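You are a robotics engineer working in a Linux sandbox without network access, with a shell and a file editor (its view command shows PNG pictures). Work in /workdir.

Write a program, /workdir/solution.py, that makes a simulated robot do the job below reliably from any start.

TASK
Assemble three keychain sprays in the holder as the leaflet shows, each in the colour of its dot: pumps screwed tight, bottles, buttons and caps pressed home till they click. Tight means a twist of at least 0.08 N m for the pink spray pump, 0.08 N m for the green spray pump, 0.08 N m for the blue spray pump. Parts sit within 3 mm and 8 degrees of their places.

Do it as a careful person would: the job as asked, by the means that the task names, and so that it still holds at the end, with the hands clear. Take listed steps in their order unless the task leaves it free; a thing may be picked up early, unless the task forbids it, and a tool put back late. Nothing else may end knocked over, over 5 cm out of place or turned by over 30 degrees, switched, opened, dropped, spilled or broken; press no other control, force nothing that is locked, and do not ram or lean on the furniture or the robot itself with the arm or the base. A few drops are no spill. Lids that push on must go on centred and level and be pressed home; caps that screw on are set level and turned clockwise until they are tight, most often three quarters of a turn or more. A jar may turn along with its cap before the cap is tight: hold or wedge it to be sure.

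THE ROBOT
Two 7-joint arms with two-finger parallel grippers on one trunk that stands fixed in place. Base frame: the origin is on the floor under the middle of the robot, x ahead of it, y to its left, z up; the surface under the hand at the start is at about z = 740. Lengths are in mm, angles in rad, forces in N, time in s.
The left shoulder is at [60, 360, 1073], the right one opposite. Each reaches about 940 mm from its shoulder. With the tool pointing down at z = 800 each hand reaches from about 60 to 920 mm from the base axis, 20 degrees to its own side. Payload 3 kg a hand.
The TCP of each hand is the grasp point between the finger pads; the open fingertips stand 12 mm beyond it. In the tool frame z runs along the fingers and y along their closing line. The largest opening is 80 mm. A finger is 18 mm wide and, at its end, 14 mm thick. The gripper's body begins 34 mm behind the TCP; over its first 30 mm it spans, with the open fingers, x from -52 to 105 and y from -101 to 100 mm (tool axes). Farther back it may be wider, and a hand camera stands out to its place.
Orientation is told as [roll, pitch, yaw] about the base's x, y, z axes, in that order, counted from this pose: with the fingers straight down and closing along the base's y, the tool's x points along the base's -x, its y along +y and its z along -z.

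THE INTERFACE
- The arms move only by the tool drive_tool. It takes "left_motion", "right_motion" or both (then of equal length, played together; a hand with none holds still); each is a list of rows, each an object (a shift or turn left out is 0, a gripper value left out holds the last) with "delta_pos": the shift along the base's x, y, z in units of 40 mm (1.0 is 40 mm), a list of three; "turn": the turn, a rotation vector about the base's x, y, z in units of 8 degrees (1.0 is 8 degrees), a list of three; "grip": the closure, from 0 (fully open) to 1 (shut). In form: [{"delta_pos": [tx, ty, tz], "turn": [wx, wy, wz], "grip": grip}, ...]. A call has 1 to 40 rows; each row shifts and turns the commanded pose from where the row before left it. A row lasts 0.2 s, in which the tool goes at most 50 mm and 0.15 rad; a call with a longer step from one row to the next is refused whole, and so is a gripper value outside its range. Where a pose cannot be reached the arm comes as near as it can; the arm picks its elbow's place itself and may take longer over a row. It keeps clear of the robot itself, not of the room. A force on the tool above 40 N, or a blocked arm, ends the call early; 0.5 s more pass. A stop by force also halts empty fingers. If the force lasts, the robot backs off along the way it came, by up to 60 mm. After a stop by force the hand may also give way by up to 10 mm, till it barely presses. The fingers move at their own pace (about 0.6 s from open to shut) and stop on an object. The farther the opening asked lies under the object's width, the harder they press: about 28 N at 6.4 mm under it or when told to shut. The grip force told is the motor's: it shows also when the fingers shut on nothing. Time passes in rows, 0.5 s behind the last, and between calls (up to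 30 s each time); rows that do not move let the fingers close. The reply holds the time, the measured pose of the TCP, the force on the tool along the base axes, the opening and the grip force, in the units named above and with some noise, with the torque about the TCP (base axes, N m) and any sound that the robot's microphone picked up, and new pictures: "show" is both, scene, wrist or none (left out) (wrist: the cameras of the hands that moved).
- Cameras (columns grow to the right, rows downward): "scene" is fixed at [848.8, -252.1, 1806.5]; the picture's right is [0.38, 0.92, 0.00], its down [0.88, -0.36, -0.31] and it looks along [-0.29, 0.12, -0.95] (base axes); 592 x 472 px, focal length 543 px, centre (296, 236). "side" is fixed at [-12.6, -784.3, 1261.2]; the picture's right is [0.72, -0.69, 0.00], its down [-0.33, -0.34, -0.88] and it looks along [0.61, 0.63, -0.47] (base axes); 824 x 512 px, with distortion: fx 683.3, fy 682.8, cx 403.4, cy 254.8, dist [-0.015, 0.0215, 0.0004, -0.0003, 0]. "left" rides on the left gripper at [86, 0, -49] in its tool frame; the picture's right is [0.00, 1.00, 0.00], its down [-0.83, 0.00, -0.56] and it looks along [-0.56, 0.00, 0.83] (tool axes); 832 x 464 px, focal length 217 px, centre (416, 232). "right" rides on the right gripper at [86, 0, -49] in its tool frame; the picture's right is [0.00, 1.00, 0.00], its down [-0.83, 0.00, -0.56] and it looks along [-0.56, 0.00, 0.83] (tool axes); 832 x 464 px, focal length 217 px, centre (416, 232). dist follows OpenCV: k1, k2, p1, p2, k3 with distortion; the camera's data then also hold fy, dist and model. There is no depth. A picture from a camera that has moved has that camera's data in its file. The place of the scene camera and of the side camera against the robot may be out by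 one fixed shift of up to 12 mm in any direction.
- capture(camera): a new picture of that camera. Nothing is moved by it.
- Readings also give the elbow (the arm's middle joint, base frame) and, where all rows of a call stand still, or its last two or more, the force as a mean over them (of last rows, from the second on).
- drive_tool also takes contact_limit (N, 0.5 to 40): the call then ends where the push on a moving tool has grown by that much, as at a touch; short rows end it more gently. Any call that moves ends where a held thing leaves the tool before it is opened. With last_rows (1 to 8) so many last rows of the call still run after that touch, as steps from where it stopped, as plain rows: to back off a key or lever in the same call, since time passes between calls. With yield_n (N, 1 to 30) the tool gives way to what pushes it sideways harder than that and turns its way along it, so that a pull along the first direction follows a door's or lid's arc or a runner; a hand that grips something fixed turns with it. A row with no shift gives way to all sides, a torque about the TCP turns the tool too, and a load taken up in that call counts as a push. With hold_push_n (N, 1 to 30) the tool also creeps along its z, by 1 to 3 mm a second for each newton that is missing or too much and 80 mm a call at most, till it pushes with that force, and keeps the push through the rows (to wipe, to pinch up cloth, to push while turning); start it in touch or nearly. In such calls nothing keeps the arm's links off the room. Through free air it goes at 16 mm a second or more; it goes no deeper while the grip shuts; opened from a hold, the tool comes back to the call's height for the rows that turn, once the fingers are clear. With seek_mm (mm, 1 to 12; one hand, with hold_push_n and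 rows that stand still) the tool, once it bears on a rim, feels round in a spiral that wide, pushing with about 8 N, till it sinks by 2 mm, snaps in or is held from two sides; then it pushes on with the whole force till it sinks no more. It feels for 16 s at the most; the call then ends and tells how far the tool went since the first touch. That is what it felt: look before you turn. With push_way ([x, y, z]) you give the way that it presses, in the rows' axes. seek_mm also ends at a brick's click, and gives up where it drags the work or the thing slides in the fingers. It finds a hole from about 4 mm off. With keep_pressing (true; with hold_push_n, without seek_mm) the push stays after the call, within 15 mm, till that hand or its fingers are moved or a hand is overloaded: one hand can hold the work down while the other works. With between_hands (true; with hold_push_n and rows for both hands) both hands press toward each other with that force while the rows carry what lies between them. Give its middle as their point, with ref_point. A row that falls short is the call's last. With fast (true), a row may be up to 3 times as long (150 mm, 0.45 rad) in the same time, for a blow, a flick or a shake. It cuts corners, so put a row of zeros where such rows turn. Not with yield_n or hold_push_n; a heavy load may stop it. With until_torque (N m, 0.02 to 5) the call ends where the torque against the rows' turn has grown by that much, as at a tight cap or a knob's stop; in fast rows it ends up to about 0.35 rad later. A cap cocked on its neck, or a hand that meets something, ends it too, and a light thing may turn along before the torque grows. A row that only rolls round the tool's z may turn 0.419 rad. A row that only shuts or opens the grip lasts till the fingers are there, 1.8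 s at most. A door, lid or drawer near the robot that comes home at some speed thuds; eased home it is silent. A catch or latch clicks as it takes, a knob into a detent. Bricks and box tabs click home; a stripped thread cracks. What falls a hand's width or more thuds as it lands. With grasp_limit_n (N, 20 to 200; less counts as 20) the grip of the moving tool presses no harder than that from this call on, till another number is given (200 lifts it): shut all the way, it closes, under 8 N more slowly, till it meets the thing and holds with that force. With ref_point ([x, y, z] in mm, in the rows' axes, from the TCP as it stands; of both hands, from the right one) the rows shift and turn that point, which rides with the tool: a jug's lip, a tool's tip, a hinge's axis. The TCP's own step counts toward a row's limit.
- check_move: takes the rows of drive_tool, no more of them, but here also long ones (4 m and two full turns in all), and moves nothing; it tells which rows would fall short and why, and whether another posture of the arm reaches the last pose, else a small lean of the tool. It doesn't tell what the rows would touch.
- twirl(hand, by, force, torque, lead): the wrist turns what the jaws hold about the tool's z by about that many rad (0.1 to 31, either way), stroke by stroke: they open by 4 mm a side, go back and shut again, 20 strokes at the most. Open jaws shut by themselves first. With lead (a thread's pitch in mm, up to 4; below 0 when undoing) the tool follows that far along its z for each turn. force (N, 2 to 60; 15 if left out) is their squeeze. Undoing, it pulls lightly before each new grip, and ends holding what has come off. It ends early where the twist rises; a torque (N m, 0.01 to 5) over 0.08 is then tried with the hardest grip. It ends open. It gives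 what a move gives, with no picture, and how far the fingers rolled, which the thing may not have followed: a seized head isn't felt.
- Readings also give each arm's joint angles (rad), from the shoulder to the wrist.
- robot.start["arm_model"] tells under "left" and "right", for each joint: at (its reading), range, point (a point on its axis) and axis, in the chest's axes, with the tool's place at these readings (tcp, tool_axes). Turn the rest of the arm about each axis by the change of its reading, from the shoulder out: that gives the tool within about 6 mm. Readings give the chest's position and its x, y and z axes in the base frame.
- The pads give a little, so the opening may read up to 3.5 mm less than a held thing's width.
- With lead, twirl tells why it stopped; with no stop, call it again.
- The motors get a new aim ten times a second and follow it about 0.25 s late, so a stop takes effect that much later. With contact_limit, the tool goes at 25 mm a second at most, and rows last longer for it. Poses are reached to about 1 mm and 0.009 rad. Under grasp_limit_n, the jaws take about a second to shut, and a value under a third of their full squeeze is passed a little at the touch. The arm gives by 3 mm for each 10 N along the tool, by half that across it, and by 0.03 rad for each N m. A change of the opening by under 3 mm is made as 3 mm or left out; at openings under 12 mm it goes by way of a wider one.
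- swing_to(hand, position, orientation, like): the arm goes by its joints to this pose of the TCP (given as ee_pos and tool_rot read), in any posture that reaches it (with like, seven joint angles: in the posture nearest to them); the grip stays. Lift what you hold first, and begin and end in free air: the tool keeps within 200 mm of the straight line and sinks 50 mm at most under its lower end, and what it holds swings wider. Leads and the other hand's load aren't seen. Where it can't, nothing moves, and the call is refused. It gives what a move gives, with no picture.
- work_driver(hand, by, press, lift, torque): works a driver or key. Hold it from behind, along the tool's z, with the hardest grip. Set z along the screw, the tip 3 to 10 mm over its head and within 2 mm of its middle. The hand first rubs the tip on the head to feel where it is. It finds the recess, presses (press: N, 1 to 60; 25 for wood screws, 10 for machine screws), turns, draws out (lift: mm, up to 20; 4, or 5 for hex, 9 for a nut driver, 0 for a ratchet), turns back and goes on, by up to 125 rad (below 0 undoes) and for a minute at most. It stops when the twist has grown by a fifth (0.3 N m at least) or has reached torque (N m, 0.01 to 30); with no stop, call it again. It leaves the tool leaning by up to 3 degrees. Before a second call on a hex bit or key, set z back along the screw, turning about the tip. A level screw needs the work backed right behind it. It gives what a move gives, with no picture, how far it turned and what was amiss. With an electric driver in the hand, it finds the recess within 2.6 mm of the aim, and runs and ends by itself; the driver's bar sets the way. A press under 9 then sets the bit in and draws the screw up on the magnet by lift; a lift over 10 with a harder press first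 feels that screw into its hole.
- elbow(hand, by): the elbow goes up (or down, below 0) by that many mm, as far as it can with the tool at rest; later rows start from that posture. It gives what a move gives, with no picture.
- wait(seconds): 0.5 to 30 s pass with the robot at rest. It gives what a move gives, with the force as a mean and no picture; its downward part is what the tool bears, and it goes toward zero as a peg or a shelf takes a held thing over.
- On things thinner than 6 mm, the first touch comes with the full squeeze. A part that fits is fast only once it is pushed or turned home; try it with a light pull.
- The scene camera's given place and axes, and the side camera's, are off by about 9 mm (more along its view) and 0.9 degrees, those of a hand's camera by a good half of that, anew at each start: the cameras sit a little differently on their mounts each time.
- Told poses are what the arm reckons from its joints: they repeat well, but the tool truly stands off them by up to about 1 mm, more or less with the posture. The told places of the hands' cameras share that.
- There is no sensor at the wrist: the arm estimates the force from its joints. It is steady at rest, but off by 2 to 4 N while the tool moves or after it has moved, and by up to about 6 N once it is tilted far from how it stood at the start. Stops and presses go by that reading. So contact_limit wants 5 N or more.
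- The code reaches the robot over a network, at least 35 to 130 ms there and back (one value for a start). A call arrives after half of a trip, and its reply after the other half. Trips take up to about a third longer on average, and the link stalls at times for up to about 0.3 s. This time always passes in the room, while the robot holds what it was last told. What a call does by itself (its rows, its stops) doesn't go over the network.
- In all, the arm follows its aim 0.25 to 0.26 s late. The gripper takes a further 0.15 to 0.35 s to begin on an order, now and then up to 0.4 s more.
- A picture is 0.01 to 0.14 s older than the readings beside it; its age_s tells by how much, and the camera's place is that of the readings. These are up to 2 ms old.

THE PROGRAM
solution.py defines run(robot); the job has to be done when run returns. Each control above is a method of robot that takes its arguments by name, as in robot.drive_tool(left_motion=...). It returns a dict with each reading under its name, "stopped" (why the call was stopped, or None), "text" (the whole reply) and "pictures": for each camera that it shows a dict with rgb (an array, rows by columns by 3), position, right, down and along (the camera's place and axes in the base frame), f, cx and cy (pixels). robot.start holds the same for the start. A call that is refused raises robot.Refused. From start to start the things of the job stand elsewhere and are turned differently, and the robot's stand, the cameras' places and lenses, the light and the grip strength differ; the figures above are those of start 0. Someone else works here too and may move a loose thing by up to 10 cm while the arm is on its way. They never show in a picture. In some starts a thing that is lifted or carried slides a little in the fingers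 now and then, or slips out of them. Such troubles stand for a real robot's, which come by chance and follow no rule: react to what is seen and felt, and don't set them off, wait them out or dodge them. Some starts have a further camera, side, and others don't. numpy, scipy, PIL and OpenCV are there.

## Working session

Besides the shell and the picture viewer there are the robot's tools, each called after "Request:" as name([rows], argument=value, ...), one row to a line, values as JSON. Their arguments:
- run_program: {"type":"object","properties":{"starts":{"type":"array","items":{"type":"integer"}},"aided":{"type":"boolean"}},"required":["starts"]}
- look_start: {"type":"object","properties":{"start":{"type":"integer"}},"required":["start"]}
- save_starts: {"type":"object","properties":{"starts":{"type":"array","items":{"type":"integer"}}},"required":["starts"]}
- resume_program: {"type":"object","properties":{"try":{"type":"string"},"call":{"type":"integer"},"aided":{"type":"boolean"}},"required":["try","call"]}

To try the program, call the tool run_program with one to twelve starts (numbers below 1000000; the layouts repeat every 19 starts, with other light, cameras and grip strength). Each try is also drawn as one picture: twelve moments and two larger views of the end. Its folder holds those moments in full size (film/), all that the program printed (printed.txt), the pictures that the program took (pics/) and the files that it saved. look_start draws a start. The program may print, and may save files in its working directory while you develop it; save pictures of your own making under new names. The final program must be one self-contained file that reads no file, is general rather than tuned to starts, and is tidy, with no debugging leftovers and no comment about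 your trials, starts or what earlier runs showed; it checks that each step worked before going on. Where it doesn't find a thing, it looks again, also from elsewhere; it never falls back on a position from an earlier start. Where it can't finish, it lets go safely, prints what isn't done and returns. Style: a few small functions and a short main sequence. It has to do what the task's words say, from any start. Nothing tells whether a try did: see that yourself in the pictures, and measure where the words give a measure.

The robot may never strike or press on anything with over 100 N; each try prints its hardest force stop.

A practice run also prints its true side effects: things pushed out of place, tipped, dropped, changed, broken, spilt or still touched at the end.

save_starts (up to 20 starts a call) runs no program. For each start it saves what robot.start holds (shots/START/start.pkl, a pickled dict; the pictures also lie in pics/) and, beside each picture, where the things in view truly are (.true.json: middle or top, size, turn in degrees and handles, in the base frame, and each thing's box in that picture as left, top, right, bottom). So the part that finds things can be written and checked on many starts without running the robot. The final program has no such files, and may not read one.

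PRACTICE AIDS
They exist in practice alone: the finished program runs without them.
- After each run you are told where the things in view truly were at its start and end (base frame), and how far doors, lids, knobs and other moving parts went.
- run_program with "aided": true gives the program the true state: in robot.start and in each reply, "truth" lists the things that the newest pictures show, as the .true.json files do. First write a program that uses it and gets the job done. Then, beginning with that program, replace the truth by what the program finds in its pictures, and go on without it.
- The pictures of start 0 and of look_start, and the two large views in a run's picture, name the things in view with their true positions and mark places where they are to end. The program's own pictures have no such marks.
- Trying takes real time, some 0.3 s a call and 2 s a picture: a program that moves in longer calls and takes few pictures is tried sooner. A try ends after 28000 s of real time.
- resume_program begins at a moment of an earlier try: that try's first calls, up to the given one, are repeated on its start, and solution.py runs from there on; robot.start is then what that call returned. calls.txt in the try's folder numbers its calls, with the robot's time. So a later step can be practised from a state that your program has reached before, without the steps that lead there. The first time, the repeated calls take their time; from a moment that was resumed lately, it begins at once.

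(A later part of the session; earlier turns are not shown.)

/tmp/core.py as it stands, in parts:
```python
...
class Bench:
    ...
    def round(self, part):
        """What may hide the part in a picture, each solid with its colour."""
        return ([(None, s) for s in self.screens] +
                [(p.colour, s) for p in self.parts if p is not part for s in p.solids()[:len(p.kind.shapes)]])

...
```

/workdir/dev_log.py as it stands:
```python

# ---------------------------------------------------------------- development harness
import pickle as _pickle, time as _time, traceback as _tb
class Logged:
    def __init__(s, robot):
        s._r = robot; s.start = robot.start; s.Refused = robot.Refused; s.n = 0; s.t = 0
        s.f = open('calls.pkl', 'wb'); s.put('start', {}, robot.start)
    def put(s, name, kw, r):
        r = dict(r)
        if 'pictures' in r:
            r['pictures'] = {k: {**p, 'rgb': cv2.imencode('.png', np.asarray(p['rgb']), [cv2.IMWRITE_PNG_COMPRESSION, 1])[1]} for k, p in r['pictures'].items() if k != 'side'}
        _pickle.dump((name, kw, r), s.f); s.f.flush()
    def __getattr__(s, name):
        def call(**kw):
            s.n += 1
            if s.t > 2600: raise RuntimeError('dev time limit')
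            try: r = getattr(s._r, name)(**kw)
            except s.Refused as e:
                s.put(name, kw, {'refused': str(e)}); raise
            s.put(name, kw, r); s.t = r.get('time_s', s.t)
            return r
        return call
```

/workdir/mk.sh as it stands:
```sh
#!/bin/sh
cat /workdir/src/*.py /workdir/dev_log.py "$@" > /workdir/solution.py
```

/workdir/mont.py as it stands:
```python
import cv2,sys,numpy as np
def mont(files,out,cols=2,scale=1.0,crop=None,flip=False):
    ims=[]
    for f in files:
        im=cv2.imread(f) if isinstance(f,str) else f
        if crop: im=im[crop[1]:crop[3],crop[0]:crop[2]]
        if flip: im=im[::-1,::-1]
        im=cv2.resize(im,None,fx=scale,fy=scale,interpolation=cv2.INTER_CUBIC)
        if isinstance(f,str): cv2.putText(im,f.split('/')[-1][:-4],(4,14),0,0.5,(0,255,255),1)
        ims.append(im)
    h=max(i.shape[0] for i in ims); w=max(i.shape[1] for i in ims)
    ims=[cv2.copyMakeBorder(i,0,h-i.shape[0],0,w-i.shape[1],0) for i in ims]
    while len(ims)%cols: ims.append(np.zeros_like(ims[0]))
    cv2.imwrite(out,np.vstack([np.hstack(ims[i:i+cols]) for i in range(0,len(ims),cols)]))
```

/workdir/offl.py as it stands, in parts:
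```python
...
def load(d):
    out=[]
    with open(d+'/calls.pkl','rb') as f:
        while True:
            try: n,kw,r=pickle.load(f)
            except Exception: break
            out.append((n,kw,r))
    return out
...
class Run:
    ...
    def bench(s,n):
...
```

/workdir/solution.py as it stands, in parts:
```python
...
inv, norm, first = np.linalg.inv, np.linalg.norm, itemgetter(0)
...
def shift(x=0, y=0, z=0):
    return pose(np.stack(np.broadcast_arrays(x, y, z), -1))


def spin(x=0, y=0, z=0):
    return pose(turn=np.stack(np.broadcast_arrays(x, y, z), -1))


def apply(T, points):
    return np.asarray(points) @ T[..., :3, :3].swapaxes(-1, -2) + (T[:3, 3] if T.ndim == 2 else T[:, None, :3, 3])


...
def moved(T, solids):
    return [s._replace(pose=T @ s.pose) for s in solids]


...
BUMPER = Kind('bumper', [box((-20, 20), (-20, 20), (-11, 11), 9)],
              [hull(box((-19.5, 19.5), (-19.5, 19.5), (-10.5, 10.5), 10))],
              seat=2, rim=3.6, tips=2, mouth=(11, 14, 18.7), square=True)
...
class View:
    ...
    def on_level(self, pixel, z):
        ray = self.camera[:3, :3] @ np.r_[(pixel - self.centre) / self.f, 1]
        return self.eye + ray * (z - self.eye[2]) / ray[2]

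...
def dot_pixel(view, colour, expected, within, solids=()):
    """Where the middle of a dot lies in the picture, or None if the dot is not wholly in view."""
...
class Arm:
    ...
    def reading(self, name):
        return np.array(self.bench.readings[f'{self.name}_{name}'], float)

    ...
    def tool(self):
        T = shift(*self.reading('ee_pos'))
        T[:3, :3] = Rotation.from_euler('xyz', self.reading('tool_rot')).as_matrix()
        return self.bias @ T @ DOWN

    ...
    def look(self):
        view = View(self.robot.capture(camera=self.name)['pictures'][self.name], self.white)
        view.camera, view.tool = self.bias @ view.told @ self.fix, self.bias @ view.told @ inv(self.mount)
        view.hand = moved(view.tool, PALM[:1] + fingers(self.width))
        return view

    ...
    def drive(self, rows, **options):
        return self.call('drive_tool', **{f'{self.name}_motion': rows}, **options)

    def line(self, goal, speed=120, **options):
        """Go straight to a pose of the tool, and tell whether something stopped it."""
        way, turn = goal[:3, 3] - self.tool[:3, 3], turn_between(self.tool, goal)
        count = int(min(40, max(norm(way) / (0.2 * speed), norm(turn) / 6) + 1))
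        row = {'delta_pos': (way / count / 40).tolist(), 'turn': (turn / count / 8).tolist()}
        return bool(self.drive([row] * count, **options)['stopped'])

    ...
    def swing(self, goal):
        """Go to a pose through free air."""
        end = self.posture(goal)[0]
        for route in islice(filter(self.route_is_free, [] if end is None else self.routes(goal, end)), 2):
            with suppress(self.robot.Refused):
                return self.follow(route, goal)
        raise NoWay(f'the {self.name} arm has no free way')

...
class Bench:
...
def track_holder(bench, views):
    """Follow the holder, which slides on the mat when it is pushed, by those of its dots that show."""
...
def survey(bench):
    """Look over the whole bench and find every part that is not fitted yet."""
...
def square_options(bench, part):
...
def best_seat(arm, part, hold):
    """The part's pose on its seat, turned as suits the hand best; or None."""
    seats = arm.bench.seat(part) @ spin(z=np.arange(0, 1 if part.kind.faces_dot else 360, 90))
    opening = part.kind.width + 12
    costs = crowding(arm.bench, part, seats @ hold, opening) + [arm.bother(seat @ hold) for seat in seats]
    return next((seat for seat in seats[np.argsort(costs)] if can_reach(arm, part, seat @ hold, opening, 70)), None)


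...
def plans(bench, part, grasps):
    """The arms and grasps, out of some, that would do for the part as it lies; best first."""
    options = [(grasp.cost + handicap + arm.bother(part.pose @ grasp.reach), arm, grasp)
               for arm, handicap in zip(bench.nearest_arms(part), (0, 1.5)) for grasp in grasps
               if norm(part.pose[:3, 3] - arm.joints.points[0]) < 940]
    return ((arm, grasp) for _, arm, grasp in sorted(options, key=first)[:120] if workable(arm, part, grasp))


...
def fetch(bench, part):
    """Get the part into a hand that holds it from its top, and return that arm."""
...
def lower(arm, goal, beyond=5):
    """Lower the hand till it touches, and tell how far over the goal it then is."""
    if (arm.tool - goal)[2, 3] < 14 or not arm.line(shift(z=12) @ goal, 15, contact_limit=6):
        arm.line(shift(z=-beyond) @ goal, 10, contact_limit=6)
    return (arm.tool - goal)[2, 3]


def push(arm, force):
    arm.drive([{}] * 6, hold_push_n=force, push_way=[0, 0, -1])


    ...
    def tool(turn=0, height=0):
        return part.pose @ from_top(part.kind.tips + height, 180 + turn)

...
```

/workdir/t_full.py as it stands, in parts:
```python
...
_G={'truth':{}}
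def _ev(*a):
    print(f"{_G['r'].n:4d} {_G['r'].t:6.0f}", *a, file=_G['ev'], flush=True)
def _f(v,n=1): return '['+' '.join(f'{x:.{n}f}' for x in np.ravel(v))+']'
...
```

View /tmp/v.png

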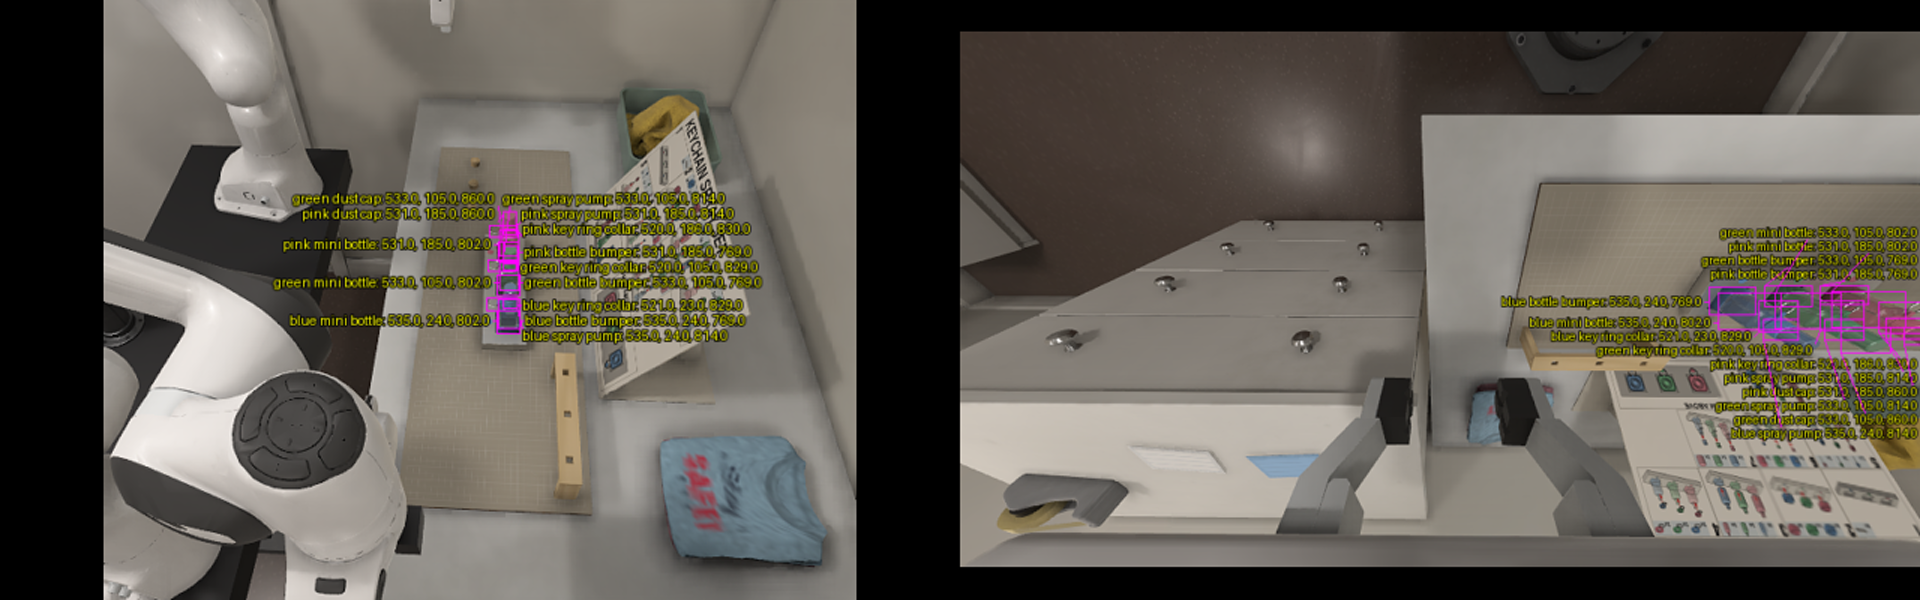

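```bash
cd /workdir; export OMP_NUM_THREADS=1 OPENBLAS_NUM_THREADS=1; cat > t83.py <<'E'
from offl import *
rows=pickle.load(open('/tmp/rows.pkl','rb')); last=None
for d,n,part,mv,seeks,k in rows:
    if 'bumper' in part and seeks:
        if d!=last: R=Run(d); last=d
        h=R.L[n]['arm']; s=f'{d} {n} {part[0]} mv {mv} '
        for j in range(n+1,n+k):
            name,kw,r=R.C[j]
            if 'hold_push_n' in kw or 'contact_limit' in kw:
                t=[t for t in r.get('truth',[]) if t['name']==part.split()[0]+' bottle bumper']
                s+=f"| {'S' if 'seek_mm' in kw else 'P' if 'hold_push_n' in kw else 'L'} z{r[h+'_ee_pos'][2]:.1f} F{np.int_(np.round(r[h+'_contact_force']))} "+(f"t{t[0]['tilt']} y{(t[0]['yaw']+45)%90-45:.0f} " if t else '')
                if 'seek_mm' in kw and seeks[0][0]>12: txt=r['text']
        print(' '.join(s.split()),seeks[0][:2])
        if seeks[0][0]>12: print('    ',[l for l in txt.split('\n') if 'seek' in l or 'felt' in l or 'went' in l or 'sank' in l])
E
python t83.py | cut -c1-260
```

```text
018_start100 73 p mv [-0.2, 0.4] | L z794.9 F[-1 -2 0] | L z789.7 F[ 0 -1 2] | P z789.4 F[-3 0 8] | S z782.7 F[-1 -1 3] (3.0, [0.0, 0.8, -6.7])
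018_start100 98 g mv [0.0, 0.4] | L z797.6 F[ 0 -1 1] | L z794.9 F[-2 0 1] | P z794.5 F[-3 2 7] | S z787.3 F[-1 0 2] (3.5, [0.5, 0.7, -7.2])
018_start101 149 g mv [-9.4, 2.4] | L z793.5 F[-1 1 -1] | L z787.9 F[0 1 0] | P z787.7 F[0 1 6] | S z781.4 F[-5 0 9] (17.7, [-7.8, 2.7, -6.3])
     ['the left tool went since the first touch: [-7.8, 2.8, 0.0]']
018_start101 173 b mv [1.0, 1.7] | L z793.6 F[-2 -1 0] | L z788.6 F[-1 1 0] | P z788.4 F[-5 2 7] | S z781.6 F[0 1 0] (2.7, [-1.6, 0.0, -6.8])
018_start103 122 g mv [-0.3, 0.2] | L z800.7 F[ 1 -2 1] | L z798.3 F[ 2 -3 1] | P z797.9 F[-2 -1 8] | S z790.5 F[-1 -1 3] (4.3, [-1.3, 0.9, -7.4])
018_start104 195 b mv [-1.3, 0.0] | L z793.4 F[-1 1 2] | L z788.9 F[0 0 1] | P z788.6 F[0 0 7] | S z782.1 F[-2 0 5] (2.1, [0.3, -0.3, -6.5])
018_start106 177 g mv [-0.5, 0.5] | L z796.6 F[0 0 0] | L z789.6 F[ 0 -1 0] | P z789.3 F[-4 1 7] | S z783.2 F[-1 0 1] (2.0, [-0.2, 0.9, -6.1])
018_start108 165 b mv [-0.1, 0.4] | L z794.0 F[ 0 -1 0] | L z789.5 F[0 0 0] | P z788.8 F[-4 3 8] | S z782.5 F[0 0 1] (2.4, [-1.4, 0.7, -6.3])
018_start98 127 p mv [-0.3, 0.2] | L z795.6 F[ 0 -2 0] | L z789.6 F[-1 -2 0] | P z789.3 F[-4 0 9] | S z782.6 F[-1 -3 1] (2.6, [-0.8, 0.4, -6.7])
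018_start98 151 g mv [-0.4, -0.1] | L z794.1 F[3 0 1] | L z789.6 F[2 0 2] | P z789.4 F[-1 2 8] | S z782.6 F[0 0 3] (4.3, [-0.9, 0.5, -6.8])
018_start99 171 p mv [0.4, 0.1] | L z796.8 F[-2 -1 1] | L z790.5 F[-2 -1 0] | P z790.1 F[-6 1 10] | S z783.4 F[-2 0 1] (2.8, [-0.9, 0.4, -6.7])
024_start114 156 p mv [-6.9, 0.8] | L z796.2 F[-2 -1 1] t0 y0 | L z790.2 F[-2 0 2] t0 y0 | P z789.1 F[-2 4 5] t0 y0 | S z783.5 F[ 3 -7 5] t0 y1 (17.2, [-7.2, 1.4, -5.6])
     ['the left tool went since the first touch: [-7.3, 1.5, -0.2]']
024_start115 151 p mv [-6.8, 0.8] | L z795.1 F[-3 -1 1] t0 y-1 | L z789.9 F[-3 0 0] t1 y0 | P z789.1 F[-5 0 3] t1 y0 | S z783.8 F[ 1 -9 8] t1 y3 (14.8, [-8.6, 1.9, -5.3])
     ['the left tool went since the first touch: [-8.9, 1.7, 0.1]']
024_start118 202 g mv [2.1, -0.7] | L z795.8 F[-2 0 1] t0 y0 | L z789.8 F[-2 0 2] t0 y0 | P z789.5 F[-5 2 9] t0 y0 | S z783.3 F[-1 1 3] t0 y0 (4.3, [-1.1, 0.3, -6.2])
024_start119 95 g mv [-0.2, 0.0] | L z797.7 F[1 1 0] t1 y0 | L z793.7 F[1 2 0] t0 y0 | P z793.2 F[-1 4 8] t1 y0 | S z786.6 F[2 2 1] t1 y1 (3.6, [0.0, 1.2, -6.6])
024_start119 122 b mv [0.7, -0.2] | L z794.2 F[1 0 1] t0 y0 | L z789.5 F[1 0 2] t0 y0 | P z789.1 F[-1 -2 7] t0 y0 | S z782.6 F[1 0 0] t0 y0 (2.9, [-0.9, -0.3, -6.5])
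024_start121 99 p mv [0.4, 0.0] | L z798.9 F[ 1 -1 1] t1 y1 | L z793.9 F[ 0 -1 1] t1 y1 | P z793.8 F[-3 0 7] t1 y1 | S z787.4 F[ 0 -1 2] t0 y1 (2.3, [-0.6, 0.1, -6.4])
024_start124 252 p mv [0.4, -0.1] | L z794.9 F[ 1 -1 0] t0 y0 | L z789.5 F[ 1 -2 0] t0 y0 | P z789.3 F[-3 0 7] t0 y0 | S z782.6 F[ 2 -2 1] t0 y0 (4.8, [-1.6, 0.8, -6.7])
024_start129 154 p mv [0.2, -0.0] | L z794.2 F[0 2 1] t1 y0 | L z790.3 F[-1 1 2] t1 y0 | P z790.0 F[-3 2 7] t1 y0 | S z782.7 F[ 0 -1 2] t1 y-1 (4.6, [-1.4, -1.0, -7.3])
024_start130 149 p mv [-3.8, 0.1] | L z794.6 F[1 2 3] t0 y0 | L z789.4 F[1 1 3] t0 y0 | P z788.6 F[2 2 3] t0 y0 | S z782.9 F[0 2 4] t0 y0 (6.3, [-3.4, 0.0, -5.7])
024_start130 177 g mv [-4.9, 4.1] | L z793.7 F[3 2 3] t1 y1 | L z788.3 F[2 2 4] t1 y1 | P z787.4 F[0 2 8] t2 y1 | S z781.6 F[-2 -5 9] t0 y3 (17.4, [-4.9, 5.3, -5.8])
     ['the left tool went since the first touch: [-5.0, 4.9, -0.3]']
024_start131 259 p mv [3.2, 0.0] | L z795.3 F[-1 -1 0] t0 y-1 | L z790.4 F[ 0 -1 0] t0 y-1 | P z789.8 F[-3 2 7] t0 y-1 | S z782.9 F[0 0 1] t0 y-1 (3.1, [0.2, 0.4, -6.9])
024_start132 150 g mv [0.5, 0.5] | L z797.0 F[0 0 0] t3 y0 | L z794.4 F[0 0 0] t3 y0 | P z794.1 F[-6 3 8] t2 y0 | S z787.5 F[0 1 1] t1 y0 (3.1, [-1.6, 0.9, -6.6])
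024_start150 179 p mv [3.2, 0.4] | L z794.5 F[1 0 1] t1 y-1 | L z789.5 F[-1 -1 1] t0 y-1 | P z789.0 F[-4 1 8] t1 y0 | S z782.4 F[0 1 2] t0 y-1 (2.9, [-0.5, 0.6, -6.6])
025_start133 206 p mv [0.7, -1.4] | L z793.5 F[-1 -1 3] t0 y0 | L z789.2 F[ 0 -1 3] t0 y0 | P z788.9 F[-2 1 8] t0 y0 | S z781.7 F[-1 -2 1] t0 y0 (6.2, [0.1, 0.9, -7.2])
025_start134 130 p mv [0.3, 0.6] | L z795.1 F[-1 -1 0] t0 y0 | L z789.0 F[-1 -1 0] t0 y0 | P z788.6 F[-5 0 7] t0 y0 | S z782.3 F[ 1 -1 1] t1 y-1 (2.8, [-0.9, 1.2, -6.3])
025_start134 179 b mv [-0.1, 0.0] | L z798.1 F[0 2 2] t2 y0 | L z794.7 F[1 0 0] t2 y0 | P z794.5 F[-2 -1 6] t2 y0 | S z787.8 F[0 1 0] t1 y0 (4.2, [-0.7, -1.3, -6.7])
025_start135 157 p mv [0.2, 0.3] | L z795.3 F[1 0 0] t0 y-1 | L z790.8 F[2 1 0] t0 y-1 | P z790.3 F[-1 6 8] t0 y-1 | S z783.0 F[1 1 2] t0 y-1 (5.1, [-1.4, 0.6, -7.3])
025_start135 206 b mv [0.7, 0.6] | L z793.5 F[1 0 1] t2 y-1 | L z786.5 F[1 1 0] t2 y-1 | P z786.1 F[-1 2 6] t2 y0 | S z780.5 F[1 2 1] t1 y0 (2.2, [0.5, 0.6, -5.6])
025_start137 203 b mv [-0.1, 0.9] | L z793.7 F[-3 0 -1] t0 y0 | L z788.4 F[-3 1 2] t0 y0 | P z788.2 F[-4 0 8] t0 y0 | S z781.9 F[-1 0 1] t0 y0 (2.4, [-0.5, 0.4, -6.3])
025_start138 77 p mv [0.4, 0.6] | L z795.3 F[1 0 0] t0 y0 | L z789.8 F[1 0 0] t0 y0 | P z789.4 F[-2 2 6] t0 y0 | S z782.9 F[1 0 0] t0 y0 (2.7, [-0.9, 0.5, -6.5])
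025_start139 162 p mv [-0.5, 0.4] | L z795.5 F[-1 3 0] t1 y0 | L z790.4 F[-2 1 0] t1 y-1 | P z789.4 F[-4 -1 7] t0 y0 | S z783.4 F[-3 0 1] t0 y0 (2.0, [0.0, -0.1, -6.0])
025_start141 101 p mv [-0.4, -0.2] | L z795.1 F[-1 -3 3] t1 y0 | L z789.5 F[ 1 -3 2] t1 y0 | P z789.3 F[ 2 -4 8] t1 y0 | S z782.8 F[ 0 -4 4] t0 y0 (2.6, [-0.6, 0.1, -6.5])
025_start149 146 p mv [-0.7, 1.0] | L z795.5 F[1 1 2] t0 y0 | L z790.2 F[1 4 2] t0 y0 | P z790.0 F[-2 5 8] t0 y0 | S z783.5 F[1 0 1] t0 y-1 (4.4, [-1.3, 1.1, -6.5])
025_start149 174 g mv [1.9, 0.4] | L z795.1 F[0 3 1] t1 y0 | L z789.0 F[1 3 2] t1 y0 | P z788.7 F[-3 4 9] t1 y0 | S z781.4 F[0 2 2] t1 y0 (4.1, [-1.8, 0.7, -7.3])
025_start149 198 b mv [-2.0, -1.3] | L z797.0 F[2 3 2] t0 y0 | L z791.3 F[1 3 1] t0 y0 | P z790.8 F[-1 5 7] t0 y0 | S z784.1 F[1 2 1] t0 y0 (4.4, [-1.3, 0.1, -6.7])
025_start150 134 p mv [-0.6, 0.2] | L z782.4 F[ 0 -2 -1] t2 y2 | L z770.3 F[ 0 -2 1] t1 y1 | L z771.9 F[0 1 0] t0 y1 | L z837.4 F[ 0 0 -1] t0 y2 | L z793.3 F[-1 0 0] t0 y0 | L z788.7 F[0 0 2] t0 y0 | P z788.4 F[-3 0 8] t0 y0 | S z781.9 F[ 0 -1 2] t0 y-1 (3.9, 
025_start150 192 p mv [-0.4, 0.2] | L z793.3 F[-1 0 0] t0 y0 | L z788.7 F[0 0 2] t0 y0 | P z788.4 F[-3 0 8] t0 y0 | S z781.9 F[ 0 -1 2] t0 y-1 (3.9, [-0.7, 0.4, -6.5])
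026_start144 175 b mv [-0.4, -0.5] | L z797.6 F[0 2 1] t3 y0 | L z793.4 F[ 0 2 -1] t3 y0 | P z792.7 F[-3 6 8] t3 y0 | S z787.4 F[1 2 2] t2 y0 (2.9, [-0.5, 0.8, -5.3])
026_start146 102 p mv [2.8, -2.3] | L z794.4 F[ 0 2 -2] t0 y0 | L z790.2 F[ 0 2 -1] t0 y0 | P z789.9 F[-2 6 8] t0 y0 | S z782.4 F[-1 1 2] t0 y0 (5.8, [0.4, 0.4, -7.5])
026_start147 175 b mv [-2.0, -0.7] | L z794.8 F[3 0 0] t0 y0 | L z790.0 F[0 1 0] t0 y0 | P z789.8 F[-3 3 8] t0 y0 | S z783.4 F[0 1 1] t0 y1 (2.4, [-1.1, 0.6, -6.4])
026_start151 128 p mv [0.7, -0.5] | L z793.3 F[ 0 -1 2] t0 y0 | L z789.5 F[1 0 0] t0 y0 | P z789.3 F[-3 -3 8] t0 y0 | S z782.2 F[ 0 -1 1] t0 y-1 (3.1, [-1.9, -1.3, -7.1])
026_start151 234 b mv [0.3, -0.2] | L z794.4 F[1 0 1] t0 y0 | L z789.5 F[ 0 -1 -1] t0 y0 | P z789.2 F[-4 0 7] t0 y0 | S z782.6 F[0 1 2] t0 y1 (2.5, [-0.9, -0.3, -6.6])
026_start152 168 p mv [0.1, 0.1] | L z798.1 F[-2 0 -3] t1 y0 | L z794.4 F[-2 1 -1] t1 y0 | P z794.2 F[-6 3 7] t1 y0 | S z787.4 F[0 0 1] t1 y0 (4.8, [-0.9, 0.5, -6.8])
026_start168 190 p mv [0.1, 0.1] | L z797.4 F[-2 0 2] t1 y0 | L z795.1 F[-2 0 2] t1 y0 | P z794.7 F[-5 1 8] t1 y0 | S z787.2 F[ 0 -1 2] t0 y0 (4.4, [-1.6, 0.8, -7.5])
026_start168 218 g mv [0.4, -0.3] | L z795.1 F[0 0 2] t0 y0 | L z789.5 F[-1 1 1] t1 y0 | P z789.3 F[-4 1 8] t1 y0 | S z782.8 F[-1 0 3] t1 y0 (4.6, [-1.5, 0.6, -6.5])
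030_start189 197 b mv [-0.3, -0.3] | L z794.5 F[-2 -1 1] t0 y1 | L z789.6 F[ 0 -2 3] t0 y2 | P z788.5 F[ 1 -2 5] t0 y2 | S z782.0 F[1 0 6] t0 y1 (17.8, [0.8, -0.7, -6.5])
     ['the right tool went since the first touch: [0.6, -0.6, -0.4]']
030_start400 172 g mv [-1.0, 0.4] | L z795.8 F[ 0 -1 -2] t0 y0 | L z789.1 F[-1 -1 -1] t0 y0 | P z788.9 F[-7 2 8] t0 y0 | S z782.8 F[ 0 -1 0] t0 y0 (2.4, [-0.9, 1.2, -6.1])
030_start403 176 p mv [-0.1, -0.5] | L z794.3 F[0 0 1] t1 y1 | L z790.9 F[0 1 1] t1 y1 | P z790.8 F[-2 -1 7] t1 y1 | S z783.4 F[-1 1 4] t0 y1 (3.8, [-1.1, -1.8, -7.4])
030_start403 231 b mv [-0.2, 0.0] | L z798.6 F[-2 2 0] t1 y0 | L z796.1 F[-1 1 0] t1 y0 | P z795.3 F[-3 4 8] t1 y0 | S z788.4 F[0 1 1] t2 y2 (4.8, [-0.7, 1.0, -6.9])
030_start406 91 p mv [-0.8, 0.1] | L z794.2 F[1 0 0] t0 y0 | L z789.6 F[0 0 0] t0 y0 | P z788.9 F[-3 3 7] t0 y0 | S z782.6 F[0 0 1] t0 y0 (2.2, [-0.5, -0.1, -6.3])
030_start406 138 b mv [-0.8, 0.1] | L z797.6 F[-1 -1 -1] t3 y0 | L z796.0 F[-1 0 1] t3 y0 | P z795.7 F[-4 3 8] t3 y0 | S z789.3 F[2 0 0] t3 y0 (4.5, [-1.1, 1.6, -6.4])
030_start411 98 p mv [-0.2, -0.2] | L z793.9 F[ 0 -2 -1] t1 y1 | L z789.7 F[ 0 -2 0] t1 y1 | P z789.5 F[-3 0 8] t1 y0 | S z782.6 F[ 1 -1 0] t1 y2 (4.1, [-1.4, 0.7, -6.9])
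030_start416 213 p mv [0.4, 0.3] | L z794.7 F[1 0 1] t0 y0 | L z790.0 F[ 0 -1 1] t0 y0 | P z789.5 F[-2 1 7] t0 y0 | S z782.9 F[1 0 2] t1 y0 (4.2, [-1.0, 1.1, -6.6])
030_start416 262 b mv [1.2, -0.0] | L z794.4 F[2 0 0] t2 y0 | L z789.2 F[1 1 0] t1 y0 | P z788.9 F[-3 4 7] t1 y0 | S z781.8 F[0 0 1] t1 y0 (4.7, [-0.7, 0.8, -7.1])
```

```bash
cd /workdir; cat > t_bump.py <<'E'
# practice only: compare ways to get a bumper off the chamfer
def assemble(bench):
    survey(bench)
    part=next(p for p in bench.parts if p.kind is BUMPER and any(g.use=='fit' for _,g in islice(plans(bench,p,square_options(bench,p)),1)))
    arm=fetch(bench,part); rng=np.random.default_rng(int(arm.tool[0,3]))
    seat=best_seat(arm,part,arm.hold); rel=inv(bench.holder)@seat
    goal=lambda:bench.holder@rel@arm.hold
    arm.swing(shift(z=40)@goal())
    def dots():
        v=arm.look(); out={}
        for c,(x,y,_) in bench.dots.items():
            d=apply(bench.holder,(x,y,0)); px=dot_pixel(v,c,d,12,moved(arm.tool,arm.load()))
            if px is not None: out[c]=v.on_level(px,d[2])[:2]
        track_holder(bench,[v]); return out
    D=dots(); off0=np.zeros(2); ends=[]
    for i in range(45):
        if i%3==0:
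            a=rng.uniform(0,360); off=spin(z=a)[:2,0]*rng.uniform(1.0,2.6)
        how='ABC'[i%3]; g=goal(); aim=shift(*off)@g; t0=_G['r'].t
        arm.line(shift(z=20)@aim,60)
        h=lambda:(arm.tool-g)[2,3]
        F=lambda:arm.reading('contact_force')
        log=[]; lower(arm,aim); log.append(f'L{h():.1f}'); f0=F()
        if h()>3.6:
            push(arm,8); log.append(f'P{h():.1f} dF{_f((F()-f0))}')
            if how=='A' and h()>3.6: push(arm,14); log.append(f'P14 {h():.1f}')
            for k in range(2):
                if how=='B' and h()>3.6:
                    d=(F()-f0)*(1,1,0); d*=1.2/norm(d)
                    arm.drive([{'delta_pos':(d/40).tolist()}]+[{}]*6,hold_push_n=8,push_way=[0,0,-1]); log.append(f'N{h():.1f} dF{_f((F()-f0))}')
            if how=='C' and h()>3.6:
                pts=np.r_[[(0,0,0)],1.6*spin(z=np.arange(0,361,30))[:,:3,0],[(0,0,0)]]
                arm.drive([{'delta_pos':(d/40).tolist()} for d in np.diff(pts,axis=0)]+[{}]*3,hold_push_n=8,push_way=[0,0,-1]); log.append(f'C{h():.1f}')
        end=(arm.tool-g)[:2,3]; ok=h()<3.6; fe=F()-f0; t=_G['r'].t-t0
        arm.line(shift(z=14)@arm.tool,40); arm.line(shift(z=40)@g,60)
        E=dots(); mv=[E[c]-D[c] for c in E if c in D]; D=E
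        tr=_G['truth'].get(part.colour+' bottle bumper',{})
        _ev('TRIAL',how,_f(off),'OK' if ok else 'RIM',*log,'end',_f(end),'Fend',_f(fe),'holder',_f(np.mean(mv,0)) if mv else '?','tilt',tr.get('tilt'),'dz',f"{tr['centre'][2]-arm.tool[2,3]:.0f}" if tr else '',f't {t:.0f}')
    raise RuntimeError('done')
E
./mk.sh t_full.py t_bump.py; python -m py_compile solution.py
```

```text
(no output)
```

Request:
run_program(starts=[214,215], aided=true)

```text
start 214: the program ran to its end; ended at 541 s after 408 calls; force stops 0; side effects: spray boot pink is still touched; picture: runs/035_start214/film.png
truly, at the start (base frame, mm): pink bottle bumper middle [628.0, 72.0, 759.0], turned 20.0 degrees; pink key ring collar middle [443.0, 351.0, 762.0], turned 180.0 degrees; green bottle bumper middle [423.0, 79.0, 759.0], turned 52.0 degrees; green key ring collar middle [443.0, 211.0, 762.0], turned -180.0 degrees; blue bottle bumper middle [614.0, -42.0, 759.0], turned -107.0 degrees; blue key ring collar middle [443.0, 281.0, 762.0], turned 180.0 degrees; pink mini bottle middle [409.0, 144.0, 765.0], turned -65.0 degrees; pink spray pump middle [496.0, -277.0, 758.0], turned 0.0 degrees; pink spray button middle [447.0, -71.0, 754.0], turned -26.0 degrees; pink dust cap middle [449.0, -137.0, 760.0], turned 41.0 degrees; green mini bottle middle [639.0, 158.0, 765.0], turned 11.0 degrees; green spray pump middle [567.0, -173.0, 760.0], turned -88.0 degrees; green spray button middle [448.0, -281.0, 754.0], turned -137.0 degrees; green dust cap middle [498.0, -175.0, 760.0], turned -179.0 degrees; blue mini bottle middle [504.0, 194.0, 765.0], turned -164.0 degrees; blue spray pump middle [399.0, -78.0, 760.0], turned -144.0 degrees
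truly, at the end (base frame, mm): pink bottle bumper middle [541.0, 88.0, 809.0], turned 90.0 degrees; pink key ring collar middle [444.0, 350.0, 762.0], turned 180.0 degrees; green bottle bumper middle [424.0, 78.0, 759.0], turned 52.0 degrees; green key ring collar middle [444.0, 210.0, 762.0], turned 180.0 degrees; blue bottle bumper middle [615.0, -43.0, 759.0], turned -107.0 degrees; blue key ring collar middle [444.0, 280.0, 762.0], turned 180.0 degrees; pink mini bottle middle [410.0, 143.0, 765.0], turned -65.0 degrees; pink spray pump middle [498.0, -289.0, 759.0], turned -80.0 degrees; pink spray button middle [448.0, -72.0, 754.0], turned -26.0 degrees; pink dust cap middle [450.0, -138.0, 760.0], turned 41.0 degrees; green mini bottle middle [640.0, 158.0, 765.0], turned 11.0 degrees; green spray pump middle [570.0, -174.0, 760.0], turned 0.0 degrees; green spray button middle [449.0, -282.0, 754.0], turned -137.0 degrees; green dust cap middle [499.0, -176.0, 760.0], turned -179.0 degrees; blue mini bottle middle [505.0, 194.0, 765.0], turned -164.0 degrees; blue spray pump middle [401.0, -80.0, 760.0], turned -60.0 degrees
Traceback (most recent call last):
  File "solution.py", line 1880, in run
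    try: _run(_G['r'])
         ~~~~^^^^^^^^^
  File "solution.py", line 1783, in run
    attempt(bench, assemble, bench)
    ~~~~~~~^^^^^^^^^^^^^^^^^^^^^^^^
  File "solution.py", line 1767, in attempt
    step(*arguments)
    ~~~~^^^^^^^^^^^^
  File "solution.py", line 1923, in assemble
    raise RuntimeError('done')
RuntimeError: done

calls 408 t 541.3

start 215: the program ran to its end; ended at 897 s after 650 calls; force stops 0; side effects: spray boot pink is still touched; picture: runs/035_start215/film.png
truly, at the start (base frame, mm): pink bottle bumper middle [556.0, -6.0, 759.0], turned 37.0 degrees; pink key ring collar middle [543.0, 301.0, 762.0], turned -180.0 degrees; green bottle bumper middle [640.0, 197.0, 759.0], turned -64.0 degrees; green key ring collar middle [543.0, 161.0, 762.0], turned -180.0 degrees; blue bottle bumper middle [710.0, 49.0, 759.0], turned 171.0 degrees; blue key ring collar middle [543.0, 231.0, 762.0], turned -180.0 degrees; pink mini bottle middle [664.0, 310.0, 765.0], turned -29.0 degrees; pink spray pump middle [473.0, -258.0, 751.0], turned -154.0 degrees; pink spray button middle [754.0, -147.0, 754.0], turned 137.0 degrees; pink dust cap middle [482.0, 53.0, 760.0], turned 77.0 degrees; green mini bottle middle [745.0, -24.0, 765.0], turned -176.0 degrees; green spray pump middle [664.0, -216.0, 760.0], turned -167.0 degrees; green spray button middle [496.0, -122.0, 754.0], turned -62.0 degrees; green dust cap middle [559.0, -206.0, 760.0], turned 72.0 degrees; blue mini bottle middle [736.0, 330.0, 765.0], turned 64.0 degrees; blue spray pump middle [508.0, -408.0, 760.0], turned 32.0 degrees
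truly, at the end (base frame, mm): pink bottle bumper middle [623.0, 31.0, 810.0], turned 6.0 degrees; pink key ring collar middle [544.0, 302.0, 762.0], turned 180.0 degrees; green bottle bumper middle [641.0, 198.0, 759.0], turned -64.0 degrees; green key ring collar middle [544.0, 162.0, 762.0], turned -180.0 degrees; blue bottle bumper middle [711.0, 50.0, 759.0], turned 171.0 degrees; blue key ring collar middle [544.0, 232.0, 762.0], turned -180.0 degrees; pink mini bottle middle [665.0, 311.0, 765.0], turned -29.0 degrees; pink spray pump middle [473.0, -258.0, 751.0], turned -154.0 degrees; pink spray button middle [755.0, -146.0, 754.0], turned 137.0 degrees; pink dust cap middle [483.0, 54.0, 760.0], turned 77.0 degrees; green mini bottle middle [746.0, -23.0, 765.0], turned -176.0 degrees; green spray pump middle [664.0, -213.0, 760.0], turned 118.0 degrees; green spray button middle [497.0, -121.0, 754.0], turned -62.0 degrees; green dust cap middle [560.0, -205.0, 760.0], turned 71.0 degrees; blue mini bottle middle [738.0, 331.0, 765.0], turned 65.0 degrees; blue spray pump middle [511.0, -407.0, 760.0], turned -20.0 degrees
solution.py:1913: RuntimeWarning: divide by zero encountered in scalar divide
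  d=(F()-f0)*(1,1,0); d*=1.2/norm(d)
solution.py:1913: RuntimeWarning: invalid value encountered in multiply
  d=(F()-f0)*(1,1,0); d*=1.2/norm(d)
Trouble: NaN is not a number from -37.5 to 37.5
Traceback (most recent call last):
  File "solution.py", line 1880, in run
    try: _run(_G['r'])
         ~~~~^^^^^^^^^
  File "solution.py", line 1783, in run
    attempt(bench, assemble, bench)
    ~~~~~~~^^^^^^^^^^^^^^^^^^^^^^^^
  File "solution.py", line 1767, in attempt
    step(*arguments)
    ~~~~^^^^^^^^^^^^
  File "solution.py", line 1923, in assemble
    raise RuntimeError('done')
RuntimeError: done

calls 650 t 897.0
```

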